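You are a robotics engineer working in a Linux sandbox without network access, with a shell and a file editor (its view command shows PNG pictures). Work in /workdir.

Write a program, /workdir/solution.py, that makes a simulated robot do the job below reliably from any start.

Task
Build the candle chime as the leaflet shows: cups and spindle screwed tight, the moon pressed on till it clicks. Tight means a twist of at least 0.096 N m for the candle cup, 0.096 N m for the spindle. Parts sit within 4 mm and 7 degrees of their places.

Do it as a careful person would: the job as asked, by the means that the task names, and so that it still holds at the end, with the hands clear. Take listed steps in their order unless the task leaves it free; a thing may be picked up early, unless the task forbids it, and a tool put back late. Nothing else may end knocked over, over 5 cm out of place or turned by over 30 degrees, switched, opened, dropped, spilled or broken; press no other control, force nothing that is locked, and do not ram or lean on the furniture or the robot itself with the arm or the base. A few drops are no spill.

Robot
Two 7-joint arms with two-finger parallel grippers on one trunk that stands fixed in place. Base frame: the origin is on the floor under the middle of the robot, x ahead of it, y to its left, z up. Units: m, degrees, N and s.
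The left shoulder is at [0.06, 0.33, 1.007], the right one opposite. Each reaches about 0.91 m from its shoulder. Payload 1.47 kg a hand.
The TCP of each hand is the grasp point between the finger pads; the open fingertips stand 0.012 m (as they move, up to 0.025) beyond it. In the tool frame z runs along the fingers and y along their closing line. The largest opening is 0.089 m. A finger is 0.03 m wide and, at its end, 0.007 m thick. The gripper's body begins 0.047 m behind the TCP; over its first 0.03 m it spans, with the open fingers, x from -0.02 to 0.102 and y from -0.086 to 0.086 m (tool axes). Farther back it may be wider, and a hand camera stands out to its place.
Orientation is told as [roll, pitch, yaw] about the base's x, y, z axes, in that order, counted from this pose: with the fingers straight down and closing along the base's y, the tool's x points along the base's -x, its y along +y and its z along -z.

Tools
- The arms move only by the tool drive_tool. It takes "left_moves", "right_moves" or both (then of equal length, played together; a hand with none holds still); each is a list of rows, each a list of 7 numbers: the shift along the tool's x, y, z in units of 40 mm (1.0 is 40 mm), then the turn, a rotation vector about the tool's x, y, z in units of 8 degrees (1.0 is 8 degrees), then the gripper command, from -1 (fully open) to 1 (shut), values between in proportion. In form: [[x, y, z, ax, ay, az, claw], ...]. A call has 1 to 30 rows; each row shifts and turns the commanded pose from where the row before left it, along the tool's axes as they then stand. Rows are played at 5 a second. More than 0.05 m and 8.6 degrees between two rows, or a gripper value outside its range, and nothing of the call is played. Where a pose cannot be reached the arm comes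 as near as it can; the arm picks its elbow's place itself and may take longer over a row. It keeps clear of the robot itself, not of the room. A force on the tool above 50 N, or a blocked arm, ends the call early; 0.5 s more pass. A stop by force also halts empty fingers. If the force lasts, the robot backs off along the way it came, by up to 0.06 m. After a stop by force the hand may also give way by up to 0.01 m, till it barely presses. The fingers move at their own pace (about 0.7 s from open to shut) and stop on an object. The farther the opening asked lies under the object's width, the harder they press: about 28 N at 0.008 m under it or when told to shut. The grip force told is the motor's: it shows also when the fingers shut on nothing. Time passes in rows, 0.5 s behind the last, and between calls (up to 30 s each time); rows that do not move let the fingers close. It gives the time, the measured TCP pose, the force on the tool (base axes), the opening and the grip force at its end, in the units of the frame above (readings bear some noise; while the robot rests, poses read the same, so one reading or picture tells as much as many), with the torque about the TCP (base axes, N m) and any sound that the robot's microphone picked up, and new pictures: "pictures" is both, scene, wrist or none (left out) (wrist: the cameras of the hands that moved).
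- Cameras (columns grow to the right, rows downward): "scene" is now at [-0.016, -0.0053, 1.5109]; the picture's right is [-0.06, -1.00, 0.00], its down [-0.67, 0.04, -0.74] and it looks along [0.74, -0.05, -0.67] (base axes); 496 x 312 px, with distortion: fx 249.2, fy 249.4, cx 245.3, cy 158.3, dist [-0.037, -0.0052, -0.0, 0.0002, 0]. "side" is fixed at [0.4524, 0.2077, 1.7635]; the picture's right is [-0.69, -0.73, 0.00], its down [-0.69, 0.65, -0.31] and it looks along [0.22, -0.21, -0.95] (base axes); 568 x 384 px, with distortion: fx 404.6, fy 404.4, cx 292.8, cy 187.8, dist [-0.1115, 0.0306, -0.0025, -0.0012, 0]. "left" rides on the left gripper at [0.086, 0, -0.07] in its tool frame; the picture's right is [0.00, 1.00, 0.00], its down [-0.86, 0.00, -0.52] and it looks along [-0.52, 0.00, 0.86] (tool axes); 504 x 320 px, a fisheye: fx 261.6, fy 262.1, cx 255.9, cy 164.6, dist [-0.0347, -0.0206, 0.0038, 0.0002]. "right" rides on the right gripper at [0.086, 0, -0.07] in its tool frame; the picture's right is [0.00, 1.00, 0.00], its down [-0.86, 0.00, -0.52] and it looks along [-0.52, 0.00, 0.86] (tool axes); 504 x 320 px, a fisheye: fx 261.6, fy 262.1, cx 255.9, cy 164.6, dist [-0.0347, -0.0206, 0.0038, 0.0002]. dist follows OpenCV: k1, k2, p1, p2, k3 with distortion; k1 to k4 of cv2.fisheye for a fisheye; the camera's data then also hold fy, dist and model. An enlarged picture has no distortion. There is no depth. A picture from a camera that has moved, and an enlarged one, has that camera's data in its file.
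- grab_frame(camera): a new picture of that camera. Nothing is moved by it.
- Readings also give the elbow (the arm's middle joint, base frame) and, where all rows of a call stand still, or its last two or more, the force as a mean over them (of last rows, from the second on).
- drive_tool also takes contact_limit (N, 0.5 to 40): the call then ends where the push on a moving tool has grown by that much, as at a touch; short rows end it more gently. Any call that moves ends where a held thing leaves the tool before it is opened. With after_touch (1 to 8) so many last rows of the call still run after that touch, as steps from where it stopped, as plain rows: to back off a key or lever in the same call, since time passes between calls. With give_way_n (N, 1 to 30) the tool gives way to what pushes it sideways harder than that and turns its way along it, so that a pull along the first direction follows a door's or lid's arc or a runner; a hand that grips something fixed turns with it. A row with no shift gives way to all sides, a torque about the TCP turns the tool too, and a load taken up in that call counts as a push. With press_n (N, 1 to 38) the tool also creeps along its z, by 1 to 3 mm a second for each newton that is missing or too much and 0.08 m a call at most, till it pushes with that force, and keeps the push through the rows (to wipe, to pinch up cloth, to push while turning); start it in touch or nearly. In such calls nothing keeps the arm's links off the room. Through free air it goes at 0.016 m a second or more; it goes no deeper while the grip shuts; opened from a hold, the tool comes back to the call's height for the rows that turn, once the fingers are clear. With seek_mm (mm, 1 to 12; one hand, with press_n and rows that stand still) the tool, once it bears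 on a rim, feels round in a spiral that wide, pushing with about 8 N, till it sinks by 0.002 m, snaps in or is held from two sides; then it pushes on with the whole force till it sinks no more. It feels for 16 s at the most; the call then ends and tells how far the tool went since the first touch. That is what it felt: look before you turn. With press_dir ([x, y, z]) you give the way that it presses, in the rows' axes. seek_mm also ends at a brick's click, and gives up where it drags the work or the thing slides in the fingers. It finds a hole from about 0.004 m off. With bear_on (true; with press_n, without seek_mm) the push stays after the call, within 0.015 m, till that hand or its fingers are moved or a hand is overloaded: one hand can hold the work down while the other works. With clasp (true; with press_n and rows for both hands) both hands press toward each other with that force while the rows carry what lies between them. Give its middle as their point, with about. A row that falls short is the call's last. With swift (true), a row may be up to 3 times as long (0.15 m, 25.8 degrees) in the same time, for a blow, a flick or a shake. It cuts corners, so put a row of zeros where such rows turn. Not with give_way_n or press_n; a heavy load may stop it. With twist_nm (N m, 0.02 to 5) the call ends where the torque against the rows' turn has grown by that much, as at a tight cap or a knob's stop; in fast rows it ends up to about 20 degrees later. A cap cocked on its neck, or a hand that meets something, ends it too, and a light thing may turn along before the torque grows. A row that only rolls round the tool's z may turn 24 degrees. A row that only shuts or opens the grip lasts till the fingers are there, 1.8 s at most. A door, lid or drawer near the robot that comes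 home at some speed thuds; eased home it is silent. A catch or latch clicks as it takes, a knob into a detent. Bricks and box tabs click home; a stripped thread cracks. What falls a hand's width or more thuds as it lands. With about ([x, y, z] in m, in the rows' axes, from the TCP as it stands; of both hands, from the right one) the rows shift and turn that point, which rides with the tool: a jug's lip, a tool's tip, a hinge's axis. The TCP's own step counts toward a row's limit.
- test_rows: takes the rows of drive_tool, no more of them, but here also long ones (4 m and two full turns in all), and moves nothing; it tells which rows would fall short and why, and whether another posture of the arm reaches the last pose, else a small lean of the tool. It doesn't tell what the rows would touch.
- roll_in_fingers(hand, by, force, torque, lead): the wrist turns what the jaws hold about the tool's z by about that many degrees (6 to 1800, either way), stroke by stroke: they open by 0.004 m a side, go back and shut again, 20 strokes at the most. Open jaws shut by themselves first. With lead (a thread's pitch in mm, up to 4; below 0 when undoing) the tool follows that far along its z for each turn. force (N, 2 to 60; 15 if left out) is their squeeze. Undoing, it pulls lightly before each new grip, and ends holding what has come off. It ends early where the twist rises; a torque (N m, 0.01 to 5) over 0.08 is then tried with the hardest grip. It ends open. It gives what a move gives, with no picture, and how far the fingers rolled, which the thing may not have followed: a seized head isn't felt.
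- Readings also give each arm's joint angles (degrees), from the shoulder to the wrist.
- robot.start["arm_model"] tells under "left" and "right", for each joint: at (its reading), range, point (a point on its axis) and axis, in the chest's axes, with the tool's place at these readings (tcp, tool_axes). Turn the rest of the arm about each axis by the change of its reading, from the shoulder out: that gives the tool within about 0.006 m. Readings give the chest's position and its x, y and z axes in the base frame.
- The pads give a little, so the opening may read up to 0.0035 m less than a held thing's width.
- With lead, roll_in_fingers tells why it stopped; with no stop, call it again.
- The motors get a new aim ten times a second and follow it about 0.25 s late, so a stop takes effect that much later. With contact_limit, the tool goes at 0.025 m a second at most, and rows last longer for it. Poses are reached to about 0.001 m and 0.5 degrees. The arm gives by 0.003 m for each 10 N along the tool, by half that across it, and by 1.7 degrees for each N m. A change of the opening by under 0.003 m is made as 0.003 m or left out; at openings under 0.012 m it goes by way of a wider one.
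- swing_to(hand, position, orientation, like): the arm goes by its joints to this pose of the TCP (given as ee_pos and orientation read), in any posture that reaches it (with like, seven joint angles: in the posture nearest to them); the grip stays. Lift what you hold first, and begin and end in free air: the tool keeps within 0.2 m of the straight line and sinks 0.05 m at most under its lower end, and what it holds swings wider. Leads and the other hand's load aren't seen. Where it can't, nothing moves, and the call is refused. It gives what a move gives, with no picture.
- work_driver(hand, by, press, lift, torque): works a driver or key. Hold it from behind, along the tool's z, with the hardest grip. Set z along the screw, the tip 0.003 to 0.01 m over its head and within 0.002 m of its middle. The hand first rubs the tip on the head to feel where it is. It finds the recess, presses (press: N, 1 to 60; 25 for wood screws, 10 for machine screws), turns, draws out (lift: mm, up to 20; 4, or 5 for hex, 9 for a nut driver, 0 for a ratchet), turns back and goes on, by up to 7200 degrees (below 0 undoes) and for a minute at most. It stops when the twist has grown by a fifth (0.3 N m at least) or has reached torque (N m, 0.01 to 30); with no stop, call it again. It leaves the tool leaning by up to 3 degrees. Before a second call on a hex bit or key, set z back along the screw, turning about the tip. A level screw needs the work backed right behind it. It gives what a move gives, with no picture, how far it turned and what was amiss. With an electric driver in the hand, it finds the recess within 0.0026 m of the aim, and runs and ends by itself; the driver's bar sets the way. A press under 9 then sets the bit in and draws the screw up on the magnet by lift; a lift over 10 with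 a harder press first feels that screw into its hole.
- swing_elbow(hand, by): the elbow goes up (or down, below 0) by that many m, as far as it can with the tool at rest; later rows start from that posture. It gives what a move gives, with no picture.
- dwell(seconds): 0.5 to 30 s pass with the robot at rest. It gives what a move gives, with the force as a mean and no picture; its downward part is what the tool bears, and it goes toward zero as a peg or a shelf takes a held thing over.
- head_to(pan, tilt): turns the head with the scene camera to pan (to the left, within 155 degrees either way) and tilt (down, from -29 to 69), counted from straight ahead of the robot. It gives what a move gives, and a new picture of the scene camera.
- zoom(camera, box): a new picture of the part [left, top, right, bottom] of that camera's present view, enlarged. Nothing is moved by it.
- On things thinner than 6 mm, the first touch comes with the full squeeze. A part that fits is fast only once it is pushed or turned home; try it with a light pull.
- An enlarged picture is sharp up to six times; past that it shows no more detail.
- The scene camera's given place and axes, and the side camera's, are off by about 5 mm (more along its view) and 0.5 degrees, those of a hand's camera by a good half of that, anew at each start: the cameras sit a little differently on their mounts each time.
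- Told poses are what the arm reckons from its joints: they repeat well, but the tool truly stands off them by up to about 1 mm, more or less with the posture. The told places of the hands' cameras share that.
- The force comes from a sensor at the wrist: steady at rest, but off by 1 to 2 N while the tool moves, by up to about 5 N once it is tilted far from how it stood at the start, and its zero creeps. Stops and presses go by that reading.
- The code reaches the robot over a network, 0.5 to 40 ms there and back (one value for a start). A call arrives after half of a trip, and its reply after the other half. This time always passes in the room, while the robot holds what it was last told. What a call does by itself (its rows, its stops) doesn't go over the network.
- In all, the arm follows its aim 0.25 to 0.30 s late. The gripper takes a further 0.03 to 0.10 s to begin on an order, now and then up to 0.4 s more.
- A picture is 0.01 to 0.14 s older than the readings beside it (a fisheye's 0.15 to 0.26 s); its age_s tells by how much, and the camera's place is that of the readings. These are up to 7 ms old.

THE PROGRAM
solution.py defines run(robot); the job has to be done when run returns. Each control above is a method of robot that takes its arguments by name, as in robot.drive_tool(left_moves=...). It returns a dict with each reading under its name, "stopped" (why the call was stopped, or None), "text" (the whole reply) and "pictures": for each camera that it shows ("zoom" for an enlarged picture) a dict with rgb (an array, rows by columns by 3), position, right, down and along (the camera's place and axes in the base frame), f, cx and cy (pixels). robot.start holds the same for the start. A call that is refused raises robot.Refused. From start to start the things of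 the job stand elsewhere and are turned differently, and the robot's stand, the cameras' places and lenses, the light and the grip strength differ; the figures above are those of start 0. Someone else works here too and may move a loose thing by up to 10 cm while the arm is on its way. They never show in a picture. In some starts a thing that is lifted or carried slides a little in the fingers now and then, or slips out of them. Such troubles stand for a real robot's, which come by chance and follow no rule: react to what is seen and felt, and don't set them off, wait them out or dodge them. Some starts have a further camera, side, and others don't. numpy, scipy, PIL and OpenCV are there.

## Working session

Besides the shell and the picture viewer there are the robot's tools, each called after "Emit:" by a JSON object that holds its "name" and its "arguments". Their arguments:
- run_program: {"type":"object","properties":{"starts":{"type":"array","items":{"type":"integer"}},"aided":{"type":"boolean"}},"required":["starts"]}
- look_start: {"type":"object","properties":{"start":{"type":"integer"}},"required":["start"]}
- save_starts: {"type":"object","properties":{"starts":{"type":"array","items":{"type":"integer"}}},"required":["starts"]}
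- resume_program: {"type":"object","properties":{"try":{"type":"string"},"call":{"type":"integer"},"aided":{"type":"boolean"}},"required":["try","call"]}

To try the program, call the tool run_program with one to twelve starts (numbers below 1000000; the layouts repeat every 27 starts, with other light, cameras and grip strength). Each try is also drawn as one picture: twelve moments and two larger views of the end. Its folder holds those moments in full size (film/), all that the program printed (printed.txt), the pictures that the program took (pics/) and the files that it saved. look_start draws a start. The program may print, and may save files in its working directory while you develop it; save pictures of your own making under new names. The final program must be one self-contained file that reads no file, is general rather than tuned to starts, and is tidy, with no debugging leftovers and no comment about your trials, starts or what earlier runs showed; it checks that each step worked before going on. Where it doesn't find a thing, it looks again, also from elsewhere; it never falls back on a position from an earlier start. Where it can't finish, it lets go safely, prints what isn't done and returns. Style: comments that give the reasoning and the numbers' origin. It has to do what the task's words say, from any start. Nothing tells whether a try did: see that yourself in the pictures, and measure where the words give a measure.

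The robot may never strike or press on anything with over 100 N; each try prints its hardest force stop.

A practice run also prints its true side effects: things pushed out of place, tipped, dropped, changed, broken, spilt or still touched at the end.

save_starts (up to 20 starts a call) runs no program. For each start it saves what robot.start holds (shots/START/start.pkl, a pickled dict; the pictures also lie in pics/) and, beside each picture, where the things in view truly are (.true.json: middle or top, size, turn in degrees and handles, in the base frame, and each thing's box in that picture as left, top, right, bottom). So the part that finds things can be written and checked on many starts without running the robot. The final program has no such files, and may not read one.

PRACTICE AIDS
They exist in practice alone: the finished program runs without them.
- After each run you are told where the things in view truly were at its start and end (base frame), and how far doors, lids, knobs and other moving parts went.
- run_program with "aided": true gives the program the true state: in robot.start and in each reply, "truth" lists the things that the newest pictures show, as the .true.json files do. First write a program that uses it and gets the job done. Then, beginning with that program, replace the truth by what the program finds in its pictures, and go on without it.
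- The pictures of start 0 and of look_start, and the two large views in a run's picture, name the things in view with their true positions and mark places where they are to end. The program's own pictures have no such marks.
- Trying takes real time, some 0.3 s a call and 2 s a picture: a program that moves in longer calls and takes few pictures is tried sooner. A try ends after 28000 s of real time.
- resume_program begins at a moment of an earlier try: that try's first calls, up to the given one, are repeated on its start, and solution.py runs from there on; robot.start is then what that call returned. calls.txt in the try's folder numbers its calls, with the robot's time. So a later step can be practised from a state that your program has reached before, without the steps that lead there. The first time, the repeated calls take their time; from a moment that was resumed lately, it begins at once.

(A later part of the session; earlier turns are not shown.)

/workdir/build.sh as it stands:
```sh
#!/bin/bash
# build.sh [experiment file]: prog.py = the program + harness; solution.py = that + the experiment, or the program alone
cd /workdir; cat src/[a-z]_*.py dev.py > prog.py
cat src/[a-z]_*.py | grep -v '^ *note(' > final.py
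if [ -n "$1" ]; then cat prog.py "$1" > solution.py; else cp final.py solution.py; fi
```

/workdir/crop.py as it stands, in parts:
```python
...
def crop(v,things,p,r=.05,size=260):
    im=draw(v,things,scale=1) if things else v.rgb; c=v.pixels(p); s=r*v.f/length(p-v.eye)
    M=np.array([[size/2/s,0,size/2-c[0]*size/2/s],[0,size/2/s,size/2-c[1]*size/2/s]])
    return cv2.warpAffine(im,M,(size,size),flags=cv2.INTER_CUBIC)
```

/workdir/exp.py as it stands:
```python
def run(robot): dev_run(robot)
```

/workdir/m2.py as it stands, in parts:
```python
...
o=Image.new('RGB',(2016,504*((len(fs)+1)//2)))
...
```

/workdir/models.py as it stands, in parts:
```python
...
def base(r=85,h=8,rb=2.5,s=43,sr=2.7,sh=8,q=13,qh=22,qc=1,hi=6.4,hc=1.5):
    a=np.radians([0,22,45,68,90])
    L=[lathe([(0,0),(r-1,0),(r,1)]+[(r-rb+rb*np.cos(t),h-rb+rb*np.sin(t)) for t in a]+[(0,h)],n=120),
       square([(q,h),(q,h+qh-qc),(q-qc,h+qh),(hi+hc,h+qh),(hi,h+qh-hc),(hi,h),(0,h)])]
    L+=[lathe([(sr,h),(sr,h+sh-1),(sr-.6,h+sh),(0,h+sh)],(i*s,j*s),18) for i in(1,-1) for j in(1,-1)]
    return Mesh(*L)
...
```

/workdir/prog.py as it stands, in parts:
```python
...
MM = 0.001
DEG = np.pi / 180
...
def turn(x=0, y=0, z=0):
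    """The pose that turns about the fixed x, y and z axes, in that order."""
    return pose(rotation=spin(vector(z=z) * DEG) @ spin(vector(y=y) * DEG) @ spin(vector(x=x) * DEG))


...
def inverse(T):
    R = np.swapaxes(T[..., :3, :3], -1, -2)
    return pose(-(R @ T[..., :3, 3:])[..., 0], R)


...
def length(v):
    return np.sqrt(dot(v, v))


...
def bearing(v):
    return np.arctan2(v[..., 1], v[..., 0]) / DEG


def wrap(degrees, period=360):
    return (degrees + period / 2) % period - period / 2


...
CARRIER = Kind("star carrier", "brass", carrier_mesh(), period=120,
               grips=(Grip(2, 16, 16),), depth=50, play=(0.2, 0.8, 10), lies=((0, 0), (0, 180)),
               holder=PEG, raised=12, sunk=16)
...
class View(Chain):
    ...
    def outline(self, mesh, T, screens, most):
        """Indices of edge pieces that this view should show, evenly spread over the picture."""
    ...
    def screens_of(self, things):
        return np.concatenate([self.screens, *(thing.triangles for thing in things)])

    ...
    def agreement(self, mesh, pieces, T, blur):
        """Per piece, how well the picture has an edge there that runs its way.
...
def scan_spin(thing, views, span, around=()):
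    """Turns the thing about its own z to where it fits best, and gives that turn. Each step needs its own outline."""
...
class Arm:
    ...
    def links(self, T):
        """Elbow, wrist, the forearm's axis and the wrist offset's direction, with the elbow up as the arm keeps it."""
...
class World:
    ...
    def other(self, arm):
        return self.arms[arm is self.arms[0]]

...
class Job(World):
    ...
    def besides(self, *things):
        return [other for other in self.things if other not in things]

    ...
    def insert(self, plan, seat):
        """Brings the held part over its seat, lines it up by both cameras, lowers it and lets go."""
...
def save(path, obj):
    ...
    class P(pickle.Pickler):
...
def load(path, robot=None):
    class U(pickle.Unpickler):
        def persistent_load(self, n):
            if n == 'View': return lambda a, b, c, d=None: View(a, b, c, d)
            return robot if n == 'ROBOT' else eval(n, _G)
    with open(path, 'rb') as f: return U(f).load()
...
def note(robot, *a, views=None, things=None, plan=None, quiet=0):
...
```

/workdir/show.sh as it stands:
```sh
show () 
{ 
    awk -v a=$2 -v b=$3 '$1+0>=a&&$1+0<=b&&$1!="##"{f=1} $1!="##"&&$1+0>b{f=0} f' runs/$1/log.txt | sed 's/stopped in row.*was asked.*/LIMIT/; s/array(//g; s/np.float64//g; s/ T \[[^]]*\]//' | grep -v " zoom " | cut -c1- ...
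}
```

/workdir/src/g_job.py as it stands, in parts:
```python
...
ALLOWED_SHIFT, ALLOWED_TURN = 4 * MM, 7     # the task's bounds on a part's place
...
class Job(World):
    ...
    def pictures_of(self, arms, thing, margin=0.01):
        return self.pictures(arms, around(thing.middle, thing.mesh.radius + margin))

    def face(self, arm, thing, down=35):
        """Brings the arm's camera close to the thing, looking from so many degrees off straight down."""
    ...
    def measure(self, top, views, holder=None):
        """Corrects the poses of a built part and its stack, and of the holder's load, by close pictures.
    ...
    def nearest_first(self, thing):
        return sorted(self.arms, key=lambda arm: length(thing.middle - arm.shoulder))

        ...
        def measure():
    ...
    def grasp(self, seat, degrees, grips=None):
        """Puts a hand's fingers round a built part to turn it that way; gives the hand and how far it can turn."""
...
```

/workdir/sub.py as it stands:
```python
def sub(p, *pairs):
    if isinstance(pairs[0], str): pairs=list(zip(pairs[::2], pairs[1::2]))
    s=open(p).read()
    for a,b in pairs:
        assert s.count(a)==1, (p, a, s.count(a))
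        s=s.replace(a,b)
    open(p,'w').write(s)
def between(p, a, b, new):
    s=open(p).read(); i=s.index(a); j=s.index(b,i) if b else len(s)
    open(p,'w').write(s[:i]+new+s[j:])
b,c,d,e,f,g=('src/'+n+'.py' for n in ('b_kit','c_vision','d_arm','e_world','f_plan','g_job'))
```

```bash
cd /workdir; cat > ed4.py <<'EOF'
from sub import *
between(g, "        reach = max([0, *(length(each.place", "            arm, sweep = self.grasp(seat, degrees)", '''        reach = max([MM, *(length(each.place[:2, 3]) for each in self.built if each.parent is seat)])
        allowed = share * min(ALLOWED_TURN, ALLOWED_SHIFT / reach / DEG)

        def missing(*arms):
            self.face(arms[-1], seat)
            self.measure(seat, self.pictures_of(arms, seat))
            note(self.robot, 'align', len(arms), round(wrap(heading - bearing((inverse(self.base.pose) @ seat.pose)[:3, 0]), seat.kind.period), 1))
            return wrap(heading - bearing((inverse(self.base.pose) @ seat.pose)[:3, 0]), seat.kind.period)

        arm = self.nearest_first(seat)[0]
        for _ in range(6):
            degrees = missing(arm)
            if abs(degrees) > allowed:
                # A flat part hardly shows its turn to a camera that faces it, so a second one has to agree.
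                degrees = missing(arm, self.other(arm))
            if abs(degrees) <= allowed:
                return
''')
EOF
python3 ed4.py; grep -n "def align" -A 32 src/g_job.py; ./build.sh exp.py
```

```text
497:    def align(self, seat, heading, share=0.5):
498-        """Turns a part that is free to spin till it points as on the leaflet, to that share of the task's bounds."""
499-        reach = max([MM, *(length(each.place[:2, 3]) for each in self.built if each.parent is seat)])
500-        allowed = share * min(ALLOWED_TURN, ALLOWED_SHIFT / reach / DEG)
501-
502-        def missing(*arms):
503-            self.face(arms[-1], seat)
504-            self.measure(seat, self.pictures_of(arms, seat))
505-            note(self.robot, 'align', len(arms), round(wrap(heading - bearing((inverse(self.base.pose) @ seat.pose)[:3, 0]), seat.kind.period), 1))
506-            return wrap(heading - bearing((inverse(self.base.pose) @ seat.pose)[:3, 0]), seat.kind.period)
507-
508-        arm = self.nearest_first(seat)[0]
509-        for _ in range(6):
510-            degrees = missing(arm)
511-            if abs(degrees) > allowed:
512-                # A flat part hardly shows its turn to a camera that faces it, so a second one has to agree.
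513-                degrees = missing(arm, self.other(arm))
514-            if abs(degrees) <= allowed:
515-                return
516-            arm, sweep = self.grasp(seat, degrees)
517-            angles = np.linspace(0, sweep, int(abs(sweep) / 5) + 2)[1:]
518-            arm.squeeze(seat.pose @ turn(z=angles) @ arm.plan.hold, rest=2)
519-            seat.set(seat.height, bearing((inverse(seat.home) @ arm.told @ inverse(arm.plan.hold))[:3, 0]))
520-            arm.withdraw()
521-        raise Trouble(f"the {seat.kind.name} does not turn into place")
522-
523-    def press(self, seat):
524-        """Presses the moon down till it clicks, with the side of the shut fingers, which is flat and held level."""
525-        space = self.space([seat.middle], without=[seat])
526-        top = np.ptp(seat.mesh.skin[:, 2])
527-
528-        def tool(headings, height):
529-            """The fingers' side lies 15 mm under the TCP; it bears 8 mm beyond it, in the middle of the pads."""
```

Emit:
{"name": "run_program", "arguments": {"starts": [27,28,29,32], "aided": true}}

```text
start 27: the program ran to its end; ended at 2312 s after 1157 calls; force stops 0; side effects: none; picture: runs/027_start27/film.png
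truly, at the start (base frame, m): chime candle middle [0.587, 0.29, 0.798], turned -90.0 degrees; chime candle middle [0.637, 0.29, 0.798], turned -90.0 degrees; chime candle middle [0.687, 0.29, 0.798], turned -90.0 degrees; chime candle middle [0.737, 0.29, 0.798], turned -90.0 degrees; chime column middle [0.667, 0.22, 0.819], turned -90.0 degrees; bell bar middle [0.837, -0.04, 0.776], turned -90.0 degrees; dome bell middle [0.742, 0.109, 0.757], turned -17.0 degrees; dome bell middle [0.513, -0.139, 0.748], turned 46.0 degrees; star carrier middle [0.782, -0.255, 0.769], turned -90.0 degrees; star striker middle [0.582, -0.375, 0.8], turned -105.0 degrees; star striker middle [0.642, -0.375, 0.8], turned -85.0 degrees; vane wheel middle [0.792, 0.2, 0.771], turned -90.0 degrees; candle cup middle [0.6, 0.361, 0.755], turned 58.0 degrees; candle cup middle [0.526, 0.143, 0.755], turned -19.0 degrees; candle cup middle [0.748, -0.374, 0.764], turned 23.0 degrees; candle cup middle [0.624, -0.188, 0.764], turned 165.0 degrees
truly, at the end (base frame, m): chime candle middle [0.735, 0.002, 0.818], turned 103.0 degrees; chime candle middle [0.735, -0.084, 0.818], turned -90.0 degrees; chime candle middle [0.649, 0.002, 0.818], turned -97.0 degrees; chime candle middle [0.649, -0.084, 0.818], turned -45.0 degrees; chime column middle [0.692, -0.042, 0.825], turned 0.0 degrees; bell bar middle [0.692, -0.041, 0.894], turned -90.0 degrees; dome bell middle [0.692, 0.011, 0.893], turned -52.0 degrees; dome bell middle [0.692, -0.093, 0.893], turned -29.0 degrees; star carrier middle [0.711, -0.042, 0.962], turned -91.0 degrees; star striker middle [0.77, -0.043, 0.95], turned -90.0 degrees; star striker middle [0.654, 0.026, 0.95], turned -91.0 degrees; star striker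 middle [0.652, -0.109, 0.95], turned 89.0 degrees; vane wheel middle [0.692, -0.042, 0.981], turned -44.0 degrees; candle cup middle [0.649, -0.084, 0.773], turned 123.0 degrees; candle cup middle [0.649, 0.002, 0.773], turned 84.0 degrees; candle cup middle [0.735, -0.084, 0.773], turned 50.0 degrees
call 507 trouble: the spindle is not screwed home
call 711 trouble: the candle has slipped too far in the fingers
call 859 trouble: the fingers shut to 26 mm instead of 36
built 19 t 2312.2 calls 1157 wall 3079

start 28: the program ran to its end; ended at 2188 s after 1081 calls; force stops 0; side effects: none; picture: runs/027_start28/film.png
truly, at the start (base frame, m): chime candle middle [0.587, 0.29, 0.798], turned -90.0 degrees; chime candle middle [0.637, 0.29, 0.798], turned -90.0 degrees; chime candle middle [0.687, 0.29, 0.798], turned -90.0 degrees; chime candle middle [0.737, 0.29, 0.798], turned -90.0 degrees; chime column middle [0.667, 0.22, 0.819], turned -90.0 degrees; bell bar middle [0.837, -0.04, 0.776], turned -90.0 degrees; dome bell middle [0.576, 0.14, 0.757], turned 57.0 degrees; dome bell middle [0.524, -0.114, 0.754], turned 9.0 degrees; star carrier middle [0.782, -0.255, 0.769], turned -90.0 degrees; star striker middle [0.582, -0.375, 0.8], turned -105.0 degrees; star striker middle [0.642, -0.375, 0.8], turned -85.0 degrees; star striker middle [0.702, -0.375, 0.8], turned -65.0 degrees; vane wheel middle [0.792, 0.2, 0.771], turned -90.0 degrees; candle cup middle [0.823, 0.29, 0.764], turned 131.0 degrees; candle cup middle [0.637, -0.182, 0.764], turned 176.0 degrees; candle cup middle [0.563, -0.165, 0.764], turned -111.0 degrees
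truly, at the end (base frame, m): chime candle middle [0.733, 0.003, 0.818], turned 103.0 degrees; chime candle middle [0.734, -0.082, 0.818], turned -31.0 degrees; chime candle middle [0.647, 0.002, 0.818], turned -96.0 degrees; chime candle middle [0.648, -0.084, 0.818], turned -56.0 degrees; chime column middle [0.691, -0.04, 0.825], turned 0.0 degrees; bell bar middle [0.691, -0.04, 0.894], turned -90.0 degrees; dome bell middle [0.691, 0.011, 0.893], turned -117.0 degrees; dome bell middle [0.691, -0.092, 0.893], turned 102.0 degrees; star carrier middle [0.71, -0.041, 0.962], turned -94.0 degrees; star striker middle [0.768, -0.046, 0.95], turned -91.0 degrees; star striker middle [0.657, 0.03, 0.95], turned 95.0 degrees; star striker middle [0.646, -0.105, 0.95], turned 91.0 degrees; vane wheel middle [0.691, -0.04, 0.981], turned -138.0 degrees; candle cup middle [0.648, -0.083, 0.773], turned 158.0 degrees; candle cup middle [0.733, 0.003, 0.773], turned 92.0 degrees; candle cup middle [0.734, -0.083, 0.773], turned -21.0 degrees
call 372 trouble: the spindle has left the fingers
call 864 trouble: the star carrier does not turn into place
built 19 t 2188.3 calls 1081 wall 2827

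start 29: the program ran to its end; ended at 1805 s after 848 calls; force stops 0; side effects: none; picture: runs/027_start29/film.png
truly, at the start (base frame, m): chime candle middle [0.587, 0.34, 0.798], turned -90.0 degrees; chime candle middle [0.637, 0.34, 0.798], turned -90.0 degrees; chime candle middle [0.687, 0.34, 0.798], turned -90.0 degrees; chime candle middle [0.737, 0.34, 0.798], turned -90.0 degrees; chime column middle [0.667, 0.27, 0.819], turned -90.0 degrees; bell bar middle [0.837, 0.01, 0.776], turned -90.0 degrees; dome bell middle [0.509, 0.262, 0.748], turned -47.0 degrees; dome bell middle [0.527, -0.104, 0.754], turned 29.0 degrees; star carrier middle [0.782, -0.205, 0.769], turned -90.0 degrees; star striker middle [0.582, -0.325, 0.8], turned -105.0 degrees; star striker middle [0.642, -0.325, 0.8], turned -85.0 degrees; star striker middle [0.702, -0.325, 0.8], turned -65.0 degrees; vane wheel middle [0.792, 0.25, 0.771], turned -90.0 degrees; candle cup middle [0.536, 0.399, 0.755], turned -144.0 degrees; candle cup middle [0.695, 0.149, 0.764], turned 13.0 degrees; candle cup middle [0.577, -0.213, 0.764], turned 77.0 degrees
truly, at the end (base frame, m): chime candle middle [0.736, 0.052, 0.818], turned 109.0 degrees; chime candle middle [0.65, 0.052, 0.818], turned -104.0 degrees; chime candle middle [0.735, -0.034, 0.818], turned -147.0 degrees; chime candle middle [0.649, -0.034, 0.818], turned -73.0 degrees; chime column middle [0.692, 0.009, 0.825], turned 179.0 degrees; bell bar middle [0.692, 0.009, 0.894], turned -91.0 degrees; dome bell middle [0.693, 0.061, 0.893], turned 65.0 degrees; dome bell middle [0.691, -0.043, 0.893], turned -31.0 degrees; star carrier middle [0.683, 0.026, 0.962], turned 29.0 degrees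; star striker middle [0.77, 0.007, 0.95], turned -91.0 degrees; star striker middle [0.655, 0.077, 0.95], turned 88.0 degrees; star striker middle [0.653, -0.059, 0.95], turned 89.0 degrees; vane wheel middle [0.693, 0.009, 0.981], turned -136.0 degrees; candle cup middle [0.649, -0.034, 0.773], turned -35.0 degrees; candle cup middle [0.735, 0.052, 0.773], turned 4.0 degrees; candle cup middle [0.649, 0.052, 0.773], turned 156.0 degrees
call 49 trouble: the fingers shut to 12 mm instead of 21
built 19 t 1805.0 calls 848 wall 2399

start 32: the program ran to its end; ended at 1950 s after 891 calls; force stops 0; side effects: none; picture: runs/027_start32/film.png
truly, at the start (base frame, m): chime candle middle [0.587, 0.29, 0.798], turned -90.0 degrees; chime candle middle [0.637, 0.29, 0.798], turned -90.0 degrees; chime candle middle [0.687, 0.29, 0.798], turned -90.0 degrees; chime candle middle [0.737, 0.29, 0.798], turned -90.0 degrees; chime column middle [0.667, 0.22, 0.819], turned -90.0 degrees; bell bar middle [0.837, -0.04, 0.776], turned -90.0 degrees; dome bell middle [0.593, 0.091, 0.757], turned -132.0 degrees; dome bell middle [0.528, 0.104, 0.755], turned -102.0 degrees; star carrier middle [0.782, -0.255, 0.769], turned -90.0 degrees; star striker middle [0.582, -0.375, 0.8], turned -105.0 degrees; star striker middle [0.642, -0.375, 0.8], turned -85.0 degrees; star striker middle [0.702, -0.375, 0.8], turned -65.0 degrees; vane wheel middle [0.792, 0.2, 0.771], turned -90.0 degrees; candle cup middle [0.648, 0.337, 0.764], turned -98.0 degrees; candle cup middle [0.673, 0.165, 0.764], turned -165.0 degrees; candle cup middle [0.671, -0.199, 0.764], turned 45.0 degrees
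truly, at the end (base frame, m): chime candle middle [0.735, 0.002, 0.818], turned 140.0 degrees; chime candle middle [0.734, -0.083, 0.818], turned -29.0 degrees; chime candle middle [0.649, 0.004, 0.818], turned -94.0 degrees; chime candle middle [0.648, -0.083, 0.818], turned -64.0 degrees; chime column middle [0.692, -0.04, 0.825], turned 179.0 degrees; bell bar middle [0.692, -0.04, 0.894], turned -92.0 degrees; dome bell middle [0.69, -0.091, 0.893], turned -49.0 degrees; dome bell middle [0.694, 0.012, 0.893], turned -26.0 degrees; star carrier middle [0.683, -0.023, 0.962], turned 29.0 degrees; star striker middle [0.77, -0.042, 0.95], turned 89.0 degrees; star striker middle [0.655, 0.029, 0.95], turned -92.0 degrees; star striker middle [0.651, -0.106, 0.95], turned 88.0 degrees; vane wheel middle [0.692, -0.04, 0.981], turned -136.0 degrees; candle cup middle [0.648, -0.082, 0.773], turned -35.0 degrees; candle cup middle [0.735, 0.003, 0.773], turned 154.0 degrees; candle cup middle [0.734, -0.083, 0.773], turned 16.0 degrees
built 19 t 1950.1 calls 891 wall 2669
```

```bash
cd /workdir; . ./show.sh; grep -n "align\|TROUBLE" runs/027_start28/log.txt | grep "##" | cut -c1-100 | tr '\n' ';'; echo; show 027_start28 770 830 200 | cut -c1-260
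```

```text
525:## TROUBLE the spindle has left the fingers;1056:## ======== align star carrier t 1617.3 wall 2113;1061:## align 1 53.7;1067:## align 2 53.9;1083:## align 1 7.2;1089:## align 2 6.9;1105:## align 1 11.0;1111:## align 2 10.7;1127:## align 1 -1.8;1133:## align 2 -1.8;1149:## align 1 21.7;1155:## align 2 22.3;1171:## align 1 17.4;1177:## align 2 17.0;1189:## TROUBLE the star carrier does not turn into place;1208:## align 1 15.6;1214:## align 2 15.8;1230:## align 1 3.2;1236:## align 2 3.1;1252:## align 1 0.5;1253:## ======== align striker t 1870.1 wall 2428;1258:## align 1 -19.1;1264:## align 2 -8.1;1282:## align 1 -1.0;1283:## ======== align striker t 1911.0 wall 2473;1288:## align 1 -3.1;1289:## ======== align striker t 1914.9 wall 2479;1294:## align 1 0.1;1327:## ======== align vane wheel t 1956.3 wall 2538;1332:## align 1 -0.7;1369:## ======== align moon t 2023.8 wall 2626;1374:## align 1 57.7;1380:## align 2 57.8;1396:## align 1 2.2;1413:## ======== align star carrier t 2091.5 wall 2710;1418:## align 1 0.4;1419:## ======== align striker t 2096.1 wall 2718;1424:## align 1 -0.4;1425:## ======== align striker t 2100.5 wall 2723;1430:## align 1 -15.1;1436:## align 2 3.9;1437:## ======== align striker t 2109.7 wall 2737;1442:## align 1 53.8;1448:## align 2 -34.9;1464:## align 1 18.3;1470:## align 2 31.8;1486:## align 1 -0.6;1487:## ======== align vane wheel t 2173.2 wall 2813;1492:## align 1 3.5;
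## measure   {'base': (0.76, 496), 'colu': (0.67, 189), 'spin': (0.7, 361), 'star': (0.75, 710), 'stri': (0.7, 395)} base [690.42 -39.66 749.52] 0.8 ('lean', [-0.1, -0. ])) obs [[0., 0., 0.])]
## align 1 53.7
772 t 1625.2 l 10  p [0.6319, 0.0423, 1.025] F [-0.53, 0.36, 0.53] w 0.0509 j [16, 17, -4, 103, 74, 57, -88]  
## measure   {'base': (0.86, 480), 'colu': (0.68, 116), 'spin': (0.73, 544), 'star': (0.78, 1063), 'stri': (0.68, 587)} base [689.91 -38.81 749.91] 1.0 ('lean', [ 0.1, -0.1])) obs [[-0.1,  0.7, -0.8])
## align 2 53.9
## plan star carrier right w 16 cost 0.6 lean 18 head [-7. 46.] centre [0.  0.  9.9] op 30
776 t 1630.5 l 11  p [0.5902, 0.3969, 1.0458] F [-1.2, 0.7, 0.7] w 0.0509 j [11, 12, -21, 90, 5, 79, -10]  
777 t 1631.4 r 1  p [0.5954, -0.0701, 1.0552] F [-0.63, -0.09, 0.4] w 0.0301 j [31, 5, 0, 106, -22, 47, -15]  
778 t 1634.7 r 13  p [0.6613, -0.0357, 1.0295] F [-0.87, -0.07, 0.33] w 0.0301 j [36, 28, -8, 74, -8, 64, 38]  
## measure   {'base': (0.86, 386), 'colu': (0.34, 40), 'spin': (0.62, 178), 'star': (0.79, 676), 'stri': (0.75, 212)} base [691.47 -39.92 749.95] 1.0 ('lean', [-0.4,  0.1])) obs [[0., 0., 0.])]
781 t 1636.2 r 1  p [0.6626, -0.0357, 1.0232] F [-0.6, -0.2, 0.2] w 0.0301 j [36, 28, -8, 76, -8, 62, 38]  
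782 t 1639.1 r 12 {'contact_limit': 5} p [0.6777, -0.0366, 0.9779] F [-0.9, -0.1, 0.6] w 0.0301 j [34, 32, -8, 77, -7, 57, 38]  
783 t 1642.8 r 14  p [0.6813, -0.0478, 0.9786] F [-0.9, -0.06, 0.32] w 0.0157 j [16, 30, 8, 80, 4, 54, -25]  
784 t 1645.6 r 10  p [0.6689, -0.0603, 1.0305] F [-0.87, -0.02, 0.43] w 0.0301 j [16, 25, 8, 79, 4, 60, -26]  
785 t 1647.5 r 6  p [0.5998, -0.0408, 1.0444] F [-1.02, -0.08, 0.53] w 0.0301 j [22, 7, 8, 105, -12, 42, -20]  
## measure  SPUN {'base': (0.75, 390), 'colu': (0.62, 142), 'spin': (0.71, 285), 'star': (0.73, 599), 'stri': (0.4, 40)} base [690.37 -39.49 749.73] 1.2 ('lean', [ 0.2, -0.1])) obs [[0., 0., 0.])]
## align 1 7.2
788 t 1652.5 l 13  p [0.7396, 0.0613, 1.0234] F [-0.74, 0.36, 0.72] w 0.0509 j [11, 28, 5, 90, 72, 37, -92]  
## measure   {'base': (0.86, 508), 'colu': (0.61, 79), 'spin': (0.7, 415), 'star': (0.78, 879), 'stri': (0.75, 454)} base [690.16 -39.81 749.86] 0.7 ('lean', [0.1, 0. ])) obs [[ 0.2,  0.2, -0.5])]
## align 2 6.9
## plan star carrier right w 16 cost 0.4 lean 16 head [26. 33.] centre [ 0.   0.  10.4] op 32
792 t 1657.9 l 10  p [0.5915, 0.3969, 1.0473] F [-0.7, 0.5, 0.5] w 0.0509 j [11, 12, -21, 90, 4, 79, -10]  
793 t 1659.2 r 1  p [0.5999, -0.0407, 1.0445] F [-0.96, -0.02, 0.38] w 0.0333 j [22, 7, 8, 105, -12, 42, -20]  
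794 t 1661.4 r 8  p [0.6713, -0.0484, 1.0335] F [-0.9, -0.17, 0.41] w 0.0333 j [21, 27, 5, 75, -3, 62, 0]  
## measure   {'base': (0.86, 454), 'colu': (0.37, 52), 'spin': (0.65, 228), 'star': (0.73, 598), 'stri': (0.74, 442)} base [691.85 -39.77 750.25] 0.9 ('lean', [-0.1, -0.1])) obs [[0., 0., 0.])]
797 t 1663.1 r 1  p [0.6747, -0.0484, 1.028] F [-1.0, 0.0, 0.3] w 0.0333 j [21, 28, 5, 75, -3, 61, 0]  
798 t 1666.0 r 12 {'contact_limit': 5} p [0.6862, -0.0424, 0.9834] F [-0.9, -0.1, 0.5] w 0.0333 j [21, 32, 5, 76, -3, 57, 0]  
799 t 1667.8 r 5  p [0.6862, -0.0431, 0.9831] F [-0.89, 0.15, 0.68] w 0.0157 j [19, 32, 7, 76, -1, 57, -8]  
800 t 1670.5 r 10  p [0.674, -0.0521, 1.0357] F [-0.78, 0.06, 0.41] w 0.032 j [18, 28, 7, 73, -1, 63, -9]  
801 t 1672.2 r 5  p [0.6338, 0.0132, 1.0461] F [-0.8, 0.3, 0.33] w 0.032 j [28, 23, 7, 81, -14, 57, -4]  
## measure  SPUNSPUN {'base': (0.96, 299), 'colu': (0.12, 5), 'spin': (0.69, 293), 'star': (0.71, 603), 'stri': (0.42, 149)} base [691.38 -39.58 750.38] 0.9 ('lean', [-0.1,  0.1])) obs [[0., 0., 0.])]
## align 1 11.0
804 t 1679.0 l 16  p [0.6943, 0.0973, 1.0444] F [-0.39, 0.39, 0.3] w 0.0509 j [1, 39, -1, 73, 74, 86, -88]  
## measure  SPUN {'base': (0.95, 429), 'colu': (0.67, 41), 'spin': (0.72, 578), 'star': (0.73, 1006), 'stri': (0.66, 383)} base [691.08 -39.57 750.35] 0.7 ('lean', [0. , 0.1])) obs [[-0.1,  0.1, -0.5]
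## align 2 10.7
## plan star carrier right w 16 cost 0.6 lean 19 head [ 6. 17.] centre [ 0.   0.  10.8] op 30
808 t 1687.0 l 13  p [0.5894, 0.3966, 1.0471] F [-0.8, 0.6, 0.6] w 0.0509 j [12, 11, -21, 91, 4, 78, -10]  
809 t 1688.2 r 1  p [0.6341, 0.0133, 1.046] F [-0.74, 0.01, 0.53] w 0.0288 j [28, 23, 7, 81, -14, 57, -4]  
810 t 1690.5 r 8  p [0.6751, -0.0412, 1.0369] F [-0.79, -0.09, 0.42] w 0.0288 j [26, 27, 1, 75, -8, 61, 24]  
## measure   {'base': (0.86, 378), 'colu': (0.45, 48), 'spin': (0.64, 184), 'star': (0.71, 540), 'stri': (0.79, 52)} base [691.33 -39.81 750.11] 0.3 ('lean', [-0.2, -0. ])) obs [[0., 0., 0.])]
813 t 1692.1 r 1  p [0.6785, -0.0417, 1.0298] F [-1.0, 0.0, 0.6] w 0.0288 j [26, 28, 1, 74, -7, 60, 23]  
814 t 1695.1 r 12 {'contact_limit': 5} p [0.6929, -0.04, 0.9855] F [-0.7, 0.1, 0.5] w 0.0288 j [25, 32, 1, 75, -8, 55, 23]  
815 t 1697.0 r 6  p [0.6929, -0.0396, 0.9855] F [-0.68, -0.04, 0.44] w 0.0157 j [22, 31, 5, 77, -5, 54, 10]  
816 t 1699.7 r 10  p [0.6762, -0.0451, 1.0375] F [-0.83, 0.02, 0.52] w 0.0301 j [22, 27, 5, 76, -5, 59, 10]  
817 t 1702.3 r 9  p [0.7224, -0.0768, 1.0608] F [-0.71, 0.14, 0.43] w 0.0301 j [9, 28, 9, 74, 23, 54, 19]  
## measure   {'base': (0.85, 610), 'colu': (0.7, 212), 'spin': (0.8, 336), 'star': (0.77, 524), 'stri': (0.73, 294)} base [692.24 -39.7  749.08] -0.6 ('lean', [-0.3,  0. ])) obs [[0., 0., 0.])]
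## align 1 -1.8
820 t 1706.6 l 12  p [0.6427, 0.0533, 1.055] F [-0.71, 0.57, 0.45] w 0.0509 j [32, 20, -11, 83, 13, 61, 22]  
## measure   {'base': (0.87, 645), 'colu': (0.69, 127), 'spin': (0.78, 441), 'star': (0.79, 957), 'stri': (0.68, 450)} base [692.12 -39.2  748.95] -0.8 ('lean', [-0.3,  0. ])) obs [[0.1, 0.1, 0.4])]
## align 2 -1.8
## plan star carrier right w 16 cost 0.5 lean 15 head [26. 25.] centre [ 0.   0.  10.8] op 30
824 t 1711.8 l 9  p [0.5899, 0.396, 1.0469] F [-1.3, 0.6, 0.2] w 0.0509 j [12, 12, -22, 90, 4, 79, -10]  
825 t 1712.5 r 1  p [0.7224, -0.0767, 1.0608] F [-0.75, 0.11, 0.46] w 0.0301 j [9, 28, 9, 74, 23, 54, 19]  
826 t 1714.9 r 9  p [0.6715, -0.0492, 1.0343] F [-0.76, 0.12, 0.38] w 0.0301 j [19, 28, 7, 74, -4, 63, 0]  
## measure   {'base': (0.84, 446), 'colu': (0.3, 58), 'spin': (0.65, 222), 'star': (0.72, 590), 'stri': (0.74, 446)} base [691.55 -39.76 749.28] -0.1 ('lean', [-0.3, -0.1])) obs [[0., 0., 0.])]
829 t 1716.7 r 1  p [0.6739, -0.048, 1.0271] F [-0.7, -0.1, -0.2] w 0.0301 j [19, 28, 7, 74, -3, 62, 0]  
830 t 1719.7 r 12 {'contact_limit': 5} p [0.6845, -0.0429, 0.9821] F [-0.7, 0.4, 0.7] w 0.0301 j [19, 32, 7, 76, -4, 57, 0]  
```

```bash
cd /workdir; . ./show.sh; show 027_start28 1010 1081 200 | grep -v "^[0-9]* swing" | cut -c1-230 | tail -62; ls runs/027_start28/v10[2-7]*
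```

```text
## press 18 [ 685.9  -40.6 1050.3] [-1.2  1.4 18.8] snap
1024 t 2091.5 l 11  p [0.6844, -0.0401, 1.064] F [-1.2, 1.4, 0.6] w 0.0 j [64, 28, -28, 98, -114, 45, 140]  
## ======== align star carrier t 2091.5 wall 2710
1025 t 2096.1 r 15  p [0.7458, -0.1259, 1.027] F [-0.38, 0.11, 0.68] w 0.0294 j [-5, 31, 11, 87, 75, 54, -103]  
## measure  SPUN {'base': (0.98, 182), 'spin': (0.71, 104), 'star': (0.7, 262), 'stri': (0.36, 220)} base [691.97 -40.56 749.06] 0.5 ('lean', [-0.3,  0. ])) obs [[0., 0., 0.])]
## align 1 0.4
## ======== align striker t 2096.1 wall 2718
1028 t 2100.5 r 7  p [0.7963, -0.1171, 0.951] F [-0.56, -0.09, 0.68] w 0.0294 j [2, 42, 9, 78, 67, 40, -124]  
## measure   {'base': (0.82, 512), 'colu': (0.69, 169), 'spin': (0.72, 69), 'star': (0.77, 383), 'stri': (0.73, 448)} base [691.87 -41.41 748.85] -0.1 ('lean', [-0.1,  0.2])) obs [[0., 0., 0.])]
## align 1 -0.4
## ======== align striker t 2100.5 wall 2723
1031 t 2105.0 l 14  p [0.5804, 0.0402, 0.9463] F [-0.92, 1.25, -0.06] w 0.0 j [61, 14, -26, 114, -45, 38, 101]  
## measure  SPUN {'base': (0.84, 528), 'colu': (0.7, 310), 'spin': (0.74, 334), 'star': (0.65, 438), 'stri': (0.25, 586)} base [690.56 -39.49 749.06] -0.1 ('lean', [-0.3,  0. ])) obs [[0., 0., 0.])]
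## align 1 -15.1
1034 t 2109.7 r 11  p [0.6361, -0.0788, 1.0379] F [-0.67, 0.11, 0.87] w 0.0294 j [-5, 8, 21, 119, 108, 38, -134]  
## measure  SPUN {'base': (0.76, 412), 'colu': (0.68, 248), 'spin': (0.69, 291), 'star': (0.63, 491), 'stri': (0.25, 778)} base [690.34 -39.35 749.08] 0.3 ('lean', [-0.2,  0.1])) obs [[-0.1, -0.9, -0.
## align 2 3.9
## ======== align striker t 2109.7 wall 2737
1038 t 2114.6 r 9  p [0.6166, -0.1619, 0.9432] F [-0.57, 0.09, 0.51] w 0.0294 j [-9, 12, 14, 119, 72, 44, -114]  
## measure  SPUN {'base': (0.77, 504), 'colu': (0.63, 132), 'spin': (0.25, 96), 'star': (0.6, 350), 'stri': (0.29, 582)} base [691.05 -39.6  748.84] 0.2 ('lean', [-0. ,  0.3])) obs [[0., 0., 0.])]
## align 1 53.8
1041 t 2118.2 l 6  p [0.566, -0.0676, 0.9514] F [-1.17, 0.9, 0.39] w 0.0 j [56, 21, -15, 102, -27, 38, 78]  
## measure  SPUN {'base': (0.78, 615), 'colu': (0.67, 174), 'spin': (0.7, 21), 'star': (0.68, 453), 'stri': (0.34, 850)} base [690.96 -39.05 748.86] 0.3 ('lean', [-0.2,  0.1])) obs [[-0.3, -0.5,  0.6]
## align 2 -34.9
## plan striker right w 3.5 cost 0.3 lean 33 head [102.  67.] centre [ 0.   0.  11.2] op 17
1045 t 2128.8 l 12  p [0.5897, 0.3962, 1.0468] F [-0.8, 0.7, 0.7] w 0.0 j [17, 12, -28, 90, 6, 79, -11]  
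1046 t 2129.7 r 1  p [0.6166, -0.162, 0.9433] F [-0.47, 0.01, 0.65] w 0.0176 j [-9, 12, 14, 119, 72, 44, -114]  
1047 t 2132.1 r 9  p [0.6607, -0.1467, 0.9695] F [-0.61, -0.03, 0.7] w 0.0176 j [-1, 34, 11, 75, 25, 76, -100]  
## measure  SPUN {'base': (0.92, 288), 'spin': (0.88, 138), 'star': (0.72, 308), 'stri': (0.42, 340)} base [690.55 -39.94 749.47] 0.1 ('lean', [ 0. , -0.1])) obs [[0., 0., 0.])]
1050 t 2135.3 r 3  p [0.6419, -0.1414, 0.9632] F [-0.4, -0.1, 0.9] w 0.0176 j [3, 20, 8, 98, 28, 54, -84]  
1051 t 2138.2 r 12 {'contact_limit': 5} p [0.6471, -0.1204, 0.9214] F [-0.5, -0.1, 0.6] w 0.0176 j [5, 24, 9, 99, 28, 49, -85]  
1052 t 2140.9 r 10  p [0.6398, -0.1161, 0.9203] F [-0.42, -0.17, 0.95] w 0.0032 j [18, 16, 2, 116, 23, 22, -46]  
1053 t 2143.7 r 10  p [0.6179, -0.133, 0.9683] F [-0.73, 0.12, 0.77] w 0.0166 j [17, 7, 1, 119, 21, 27, -44]  
1054 t 2145.6 r 6  p [0.623, -0.1855, 0.9441] F [-0.59, 0.05, 0.74] w 0.0166 j [3, 10, 3, 119, 62, 39, -90]  
## measure  SPUN {'base': (0.76, 502), 'colu': (0.72, 182), 'spin': (0.8, 482), 'star': (0.72, 520), 'stri': (0.34, 562)} base [690.84 -39.6  748.41] 0.8 ('lean', [-0.2, -0. ])) obs [[0., 0., 0.])]
## align 1 18.3
1057 t 2150.9 l 15  p [0.5702, -0.0682, 0.9787] F [-0.9, 0.91, 0.05] w 0.0 j [47, 21, -12, 94, 11, 47, 42]  
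## measure  SPUN {'base': (0.79, 437), 'colu': (0.57, 121), 'spin': (0.74, 323), 'star': (0.67, 546), 'stri': (0.7, 834)} base [690.59 -39.43 748.29] 1.2 ('lean', [-0.,  0.])) obs [[ 0.2, -0.1,  0.8])
## align 2 31.8
## plan striker right w 2 cost 0.2 lean 23 head [59. 91.] centre [-1.1  0.  83.6] op 17
1061 t 2157.9 l 12  p [0.5885, 0.3961, 1.0464] F [-0.6, 0.8, 0.2] w 0.0 j [21, 12, -32, 91, 7, 79, -12]  
1062 t 2158.6 r 1  p [0.6231, -0.1851, 0.9441] F [-0.51, 0.14, 0.84] w 0.0166 j [3, 10, 3, 119, 62, 39, -90]  
1063 t 2161.1 r 9  p [0.6283, -0.1328, 1.0499] F [-0.5, 0.18, 0.84] w 0.0166 j [11, 11, 3, 96, 18, 58, -53]  
## measure   {'base': (0.94, 246), 'spin': (0.69, 75), 'star': (0.65, 312), 'stri': (0.73, 418)} base [690.67 -40.41 749.15] 1.1 ('lean', [-0.1, -0. ])) obs [[0., 0., 0.])]
1066 t 2162.4 r 1  p [0.6323, -0.1311, 1.043] F [-0.5, 0.1, 0.8] w 0.0166 j [11, 12, 4, 95, 19, 58, -54]  
1067 t 2165.3 r 12 {'contact_limit': 5} p [0.6406, -0.1144, 0.9997] F [-0.4, 0.0, 0.9] w 0.0166 j [12, 16, 4, 97, 19, 51, -54]  
1068 t 2168.0 r 10  p [0.6471, -0.1167, 0.9996] F [-0.7, 0.01, 0.91] w 0.0019 j [7, 26, 6, 80, 21, 70, -85]  
1069 t 2170.8 r 10  p [0.6477, -0.1382, 1.0503] F [-0.59, 0.08, 0.85] w 0.0166 j [5, 25, 6, 73, 21, 78, -84]  
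1070 t 2173.2 r 8  p [0.5962, -0.1705, 0.9577] F [-0.44, 0.15, 0.54] w 0.0166 j [3, 10, 7, 111, 28, 51, -101]  
## measure   {'base': (0.8, 418), 'colu': (0.69, 206), 'spin': (0.82, 258), 'star': (0.74, 384), 'stri': (0.73, 530)} base [690.06 -40.14 749.17] 1.4 ('lean', [0. , 0.1])) obs [[0., 0., 0.])]
## align 1 -0.6
## ======== align vane wheel t 2173.2 wall 2813
1073 t 2176.8 r 10  p [0.6316, -0.0543, 1.035] F [-0.25, 0.27, 0.84] w 0.0166 j [11, 17, 12, 92, 15, 53, -82]  
## measure   {'base': (0.8, 494), 'colu': (0.69, 202), 'spin': (0.67, 214), 'vane': (0.77, 684)} base [690.91 -40.4  749.26] 0.8 ('lean', [-0.,  0.])) obs [[0., 0., 0.])]
## align 1 3.5
## ======== straighten moon t 2176.8 wall 2818
1076 t 2179.9 l 9  p [0.6375, 0.1694, 1.005] F [-0.53, 0.54, -0.19] w 0.0 j [21, 23, -20, 87, 40, 75, 4]  
1077 t 2182.5 r 9  p [0.5175, 0.0019, 1.0129] F [-0.59, -0.12, 0.71] w 0.0166 j [32, 8, 14, 105, -32, 59, -52]  
## measure   {'base': (0.76, 480), 'colu': (0.67, 248), 'spin': (0.74, 252), 'moon': (0.67, 345)} base [691.09 -41.1  748.71] 0.2 ('lean', [-0.2,  0.4])) obs [[ 0.7, -1.3, -0.6])]
## straighten [ 0.64 -1.67 -0.  ]
1080 t 2184.8 l 6  p [0.5906, 0.3963, 1.0477] F [-1.1, 0.6, 0.4] w 0.0 j [17, 12, -28, 90, 6, 79, -11]  
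1081 t 2188.3 r 15  p [0.5899, -0.3967, 1.0478] F [-0.7, 0.3, 0.6] w 0.0166 j [3, 11, -12, 90, 2, 79, -9]  
runs/027_start28/v1027_measure.jpg
runs/027_start28/v1030_measure.jpg
runs/027_start28/v1033_measure.jpg
runs/027_start28/v1037_measure.jpg
runs/027_start28/v1040_measure.jpg
runs/027_start28/v1044_measure.jpg
runs/027_start28/v1049_measure.jpg
runs/027_start28/v1056_measure.jpg
runs/027_start28/v1060_measure.jpg
runs/027_start28/v1065_measure.jpg
runs/027_start28/v1072_measure.jpg
runs/027_start28/v1075_measure.jpg
runs/027_start28/v1079_measure.jpg
```

```bash
cd /workdir; cat m2.py; python3 - <<'EOF'
from PIL import Image
fs=['v1033','v1040','v1056','v1060']
ims=[Image.open(f'runs/027_start28/{f}_measure.jpg') for f in fs]
print([i.size for i in ims])
W=1500; o=Image.new('RGB',(W,1000)); 
x=0
for k,i in enumerate(ims):
    c=i.crop((0,0,i.size[0]//(3 if k==3 else 2)*(2 if k==3 else 1),i.size[1])); c.thumbnail((750 if k<3 else 750,500)); o.paste(c,((k%2)*750,(k//2)*500))
o.save('o.png')
EOF
```

```text
import sys
from PIL import Image
fs=sys.argv[1:]; ims=[Image.open(f) for f in fs]
o=Image.new('RGB',(2016,504*((len(fs)+1)//2)))
for k,i in enumerate(ims):
    s=min(1008/i.width,504/i.height); o.paste(i.resize((int(i.width*s),int(i.height*s))),(k%2*1008,k//2*504))
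o.save('/workdir/o.png')
[(1008, 504), (1008, 504), (1008, 504), (1512, 504)]
```

View /workdir/o.png

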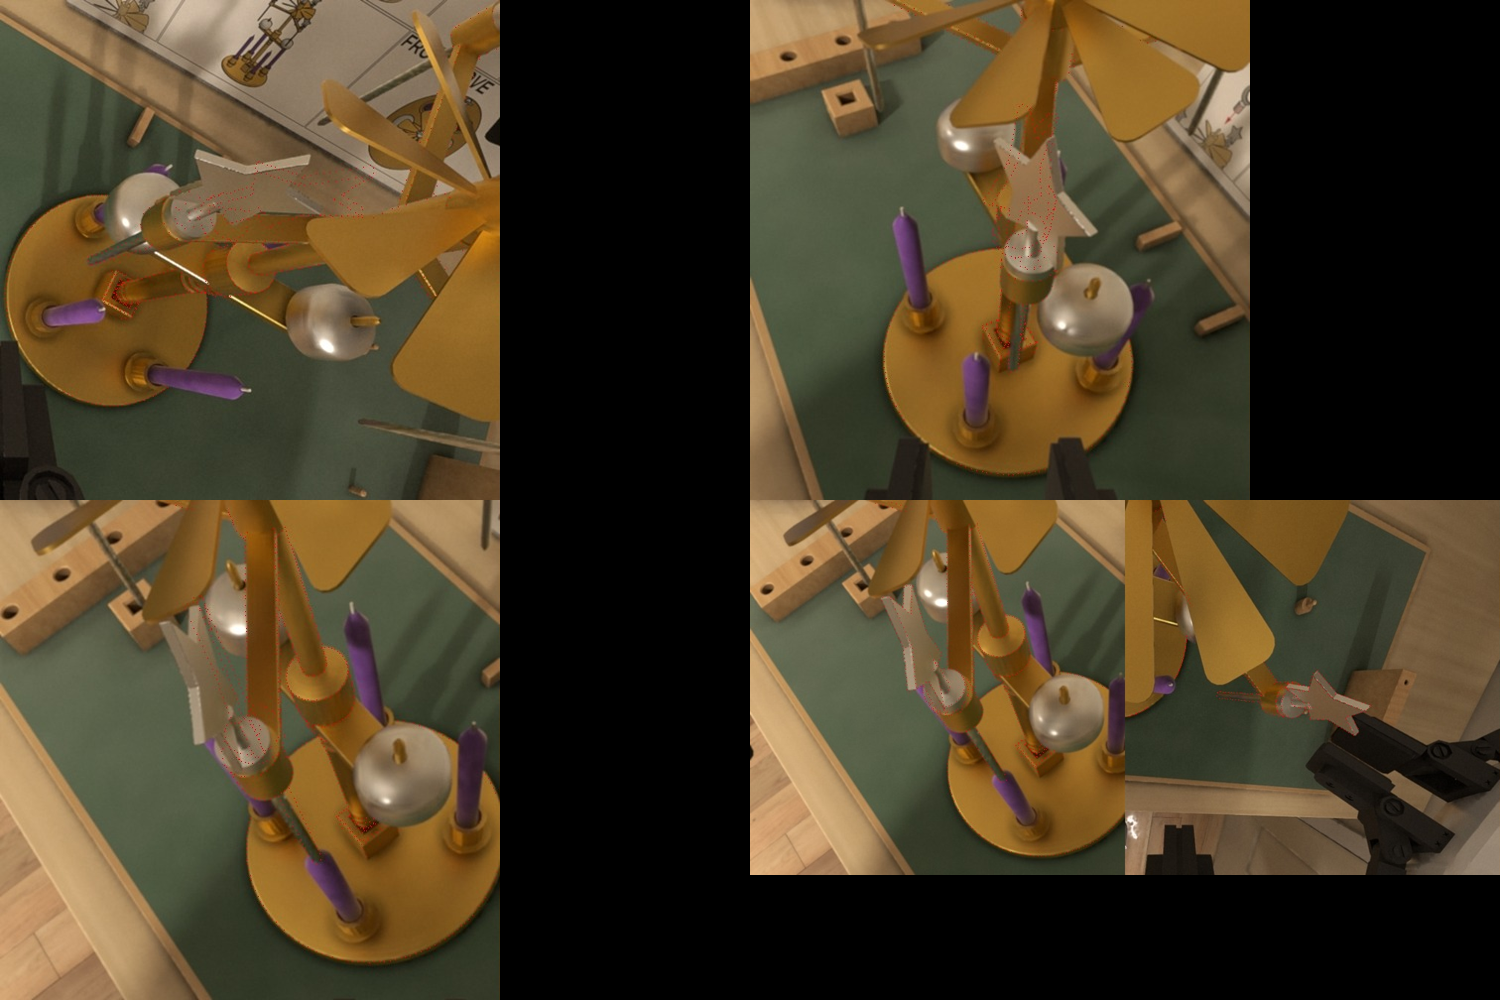

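```bash
cd /workdir; cat q5.py | head -30; cat > s1.py <<'EOF'
import sys; sys.path.insert(0,'.')
import prog as P, numpy as np
from prog import *
sys.modules['tool_solution']=P
class R: log=None; n=0
def ld(f):
    for _ in range(2):
        try: return P.load(f, R())
        except ModuleNotFoundError as e: sys.modules[e.name]=P
for n in (1027,1030,1033,1037,1040,1044,1056,1072):
    job, views, things = ld(f'runs/027_start28/m{n:04d}.pk')
    car=[t for t in things if t.kind is CARRIER][0]
    h=lambda t: round(float(wrap(-90-bearing((inverse(job.base.pose)@t.pose)[:3,0]), t.kind.period)),1)
    link=car.links[-1]; start=link.pose; out=[]
    before=h(car)
    for deg in np.arange(-8,8.1,1):
        link.nominal, link.correction = start@turn(z=deg), np.zeros(6)
        f=[v.agreement(car.mesh, v.outline(car.mesh, car.pose, v.screens_of(job.things),400), car.pose, 3) for v in views]
        out.append(np.concatenate(f).mean())
    link.nominal=start
    print(n, before, np.round(np.array(out)*100).astype(int), scan_spin(car, views, 60, job.besides(car)))
EOF
OMP_NUM_THREADS=1 python3 s1.py; python3 m2.py runs/027_start28/v1027_measure.jpg runs/027_start28/v1030_measure.jpg
```

```text
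from prog import *
import time,glob,sys
def run(f):
    job,views,things=load(f); job.robot=None
    holder=next(a for a in job.arms if a.load)
    for v in views: v.update()
    t=time.time(); was=(holder.load.links[1].correction/leeway(1,1)).round(1)
    job.find_load(holder,views)
    print(f[5:],holder.load.kind.name[:5],was,'->',(holder.load.links[1].correction/leeway(1,1)).round(1),np.round(adjust([holder.load],views,{holder.load.links[1]:leeway()},1.5,job.things)[0],2),round(time.time()-t,1))
for f in sys.argv[1:]: run(f)
1027 0.4 [27 24 21 21 28 39 51 67 72 67 54 42 37 33 35 37 38] 0.0
1030 -0.2 [31 30 28 31 36 46 58 71 79 76 63 51 42 38 36 36 35] 0.0
1033 0.5 [24 23 21 20 20 27 38 56 70 57 41 29 24 24 24 22 20] 0.0
1037 0.7 [22 25 21 20 21 26 40 58 68 51 31 20 16 13 14 15 16] 0.0
1040 0.4 [12 12 14 19 22 35 40 49 60 55 44 32 22 17 13 12 12] 0.0
1044 0.4 [18 18 20 22 27 33 48 64 75 64 50 35 26 21 20 22 21] 0.0
1056 4.5 [19 13 10 11 16 26 42 70 82 61 43 36 29 24 22 24 24] 0.0
1072 5.2 [33 32 29 32 37 48 59 73 74 69 53 40 28 22 18 19 22] 0.0
```

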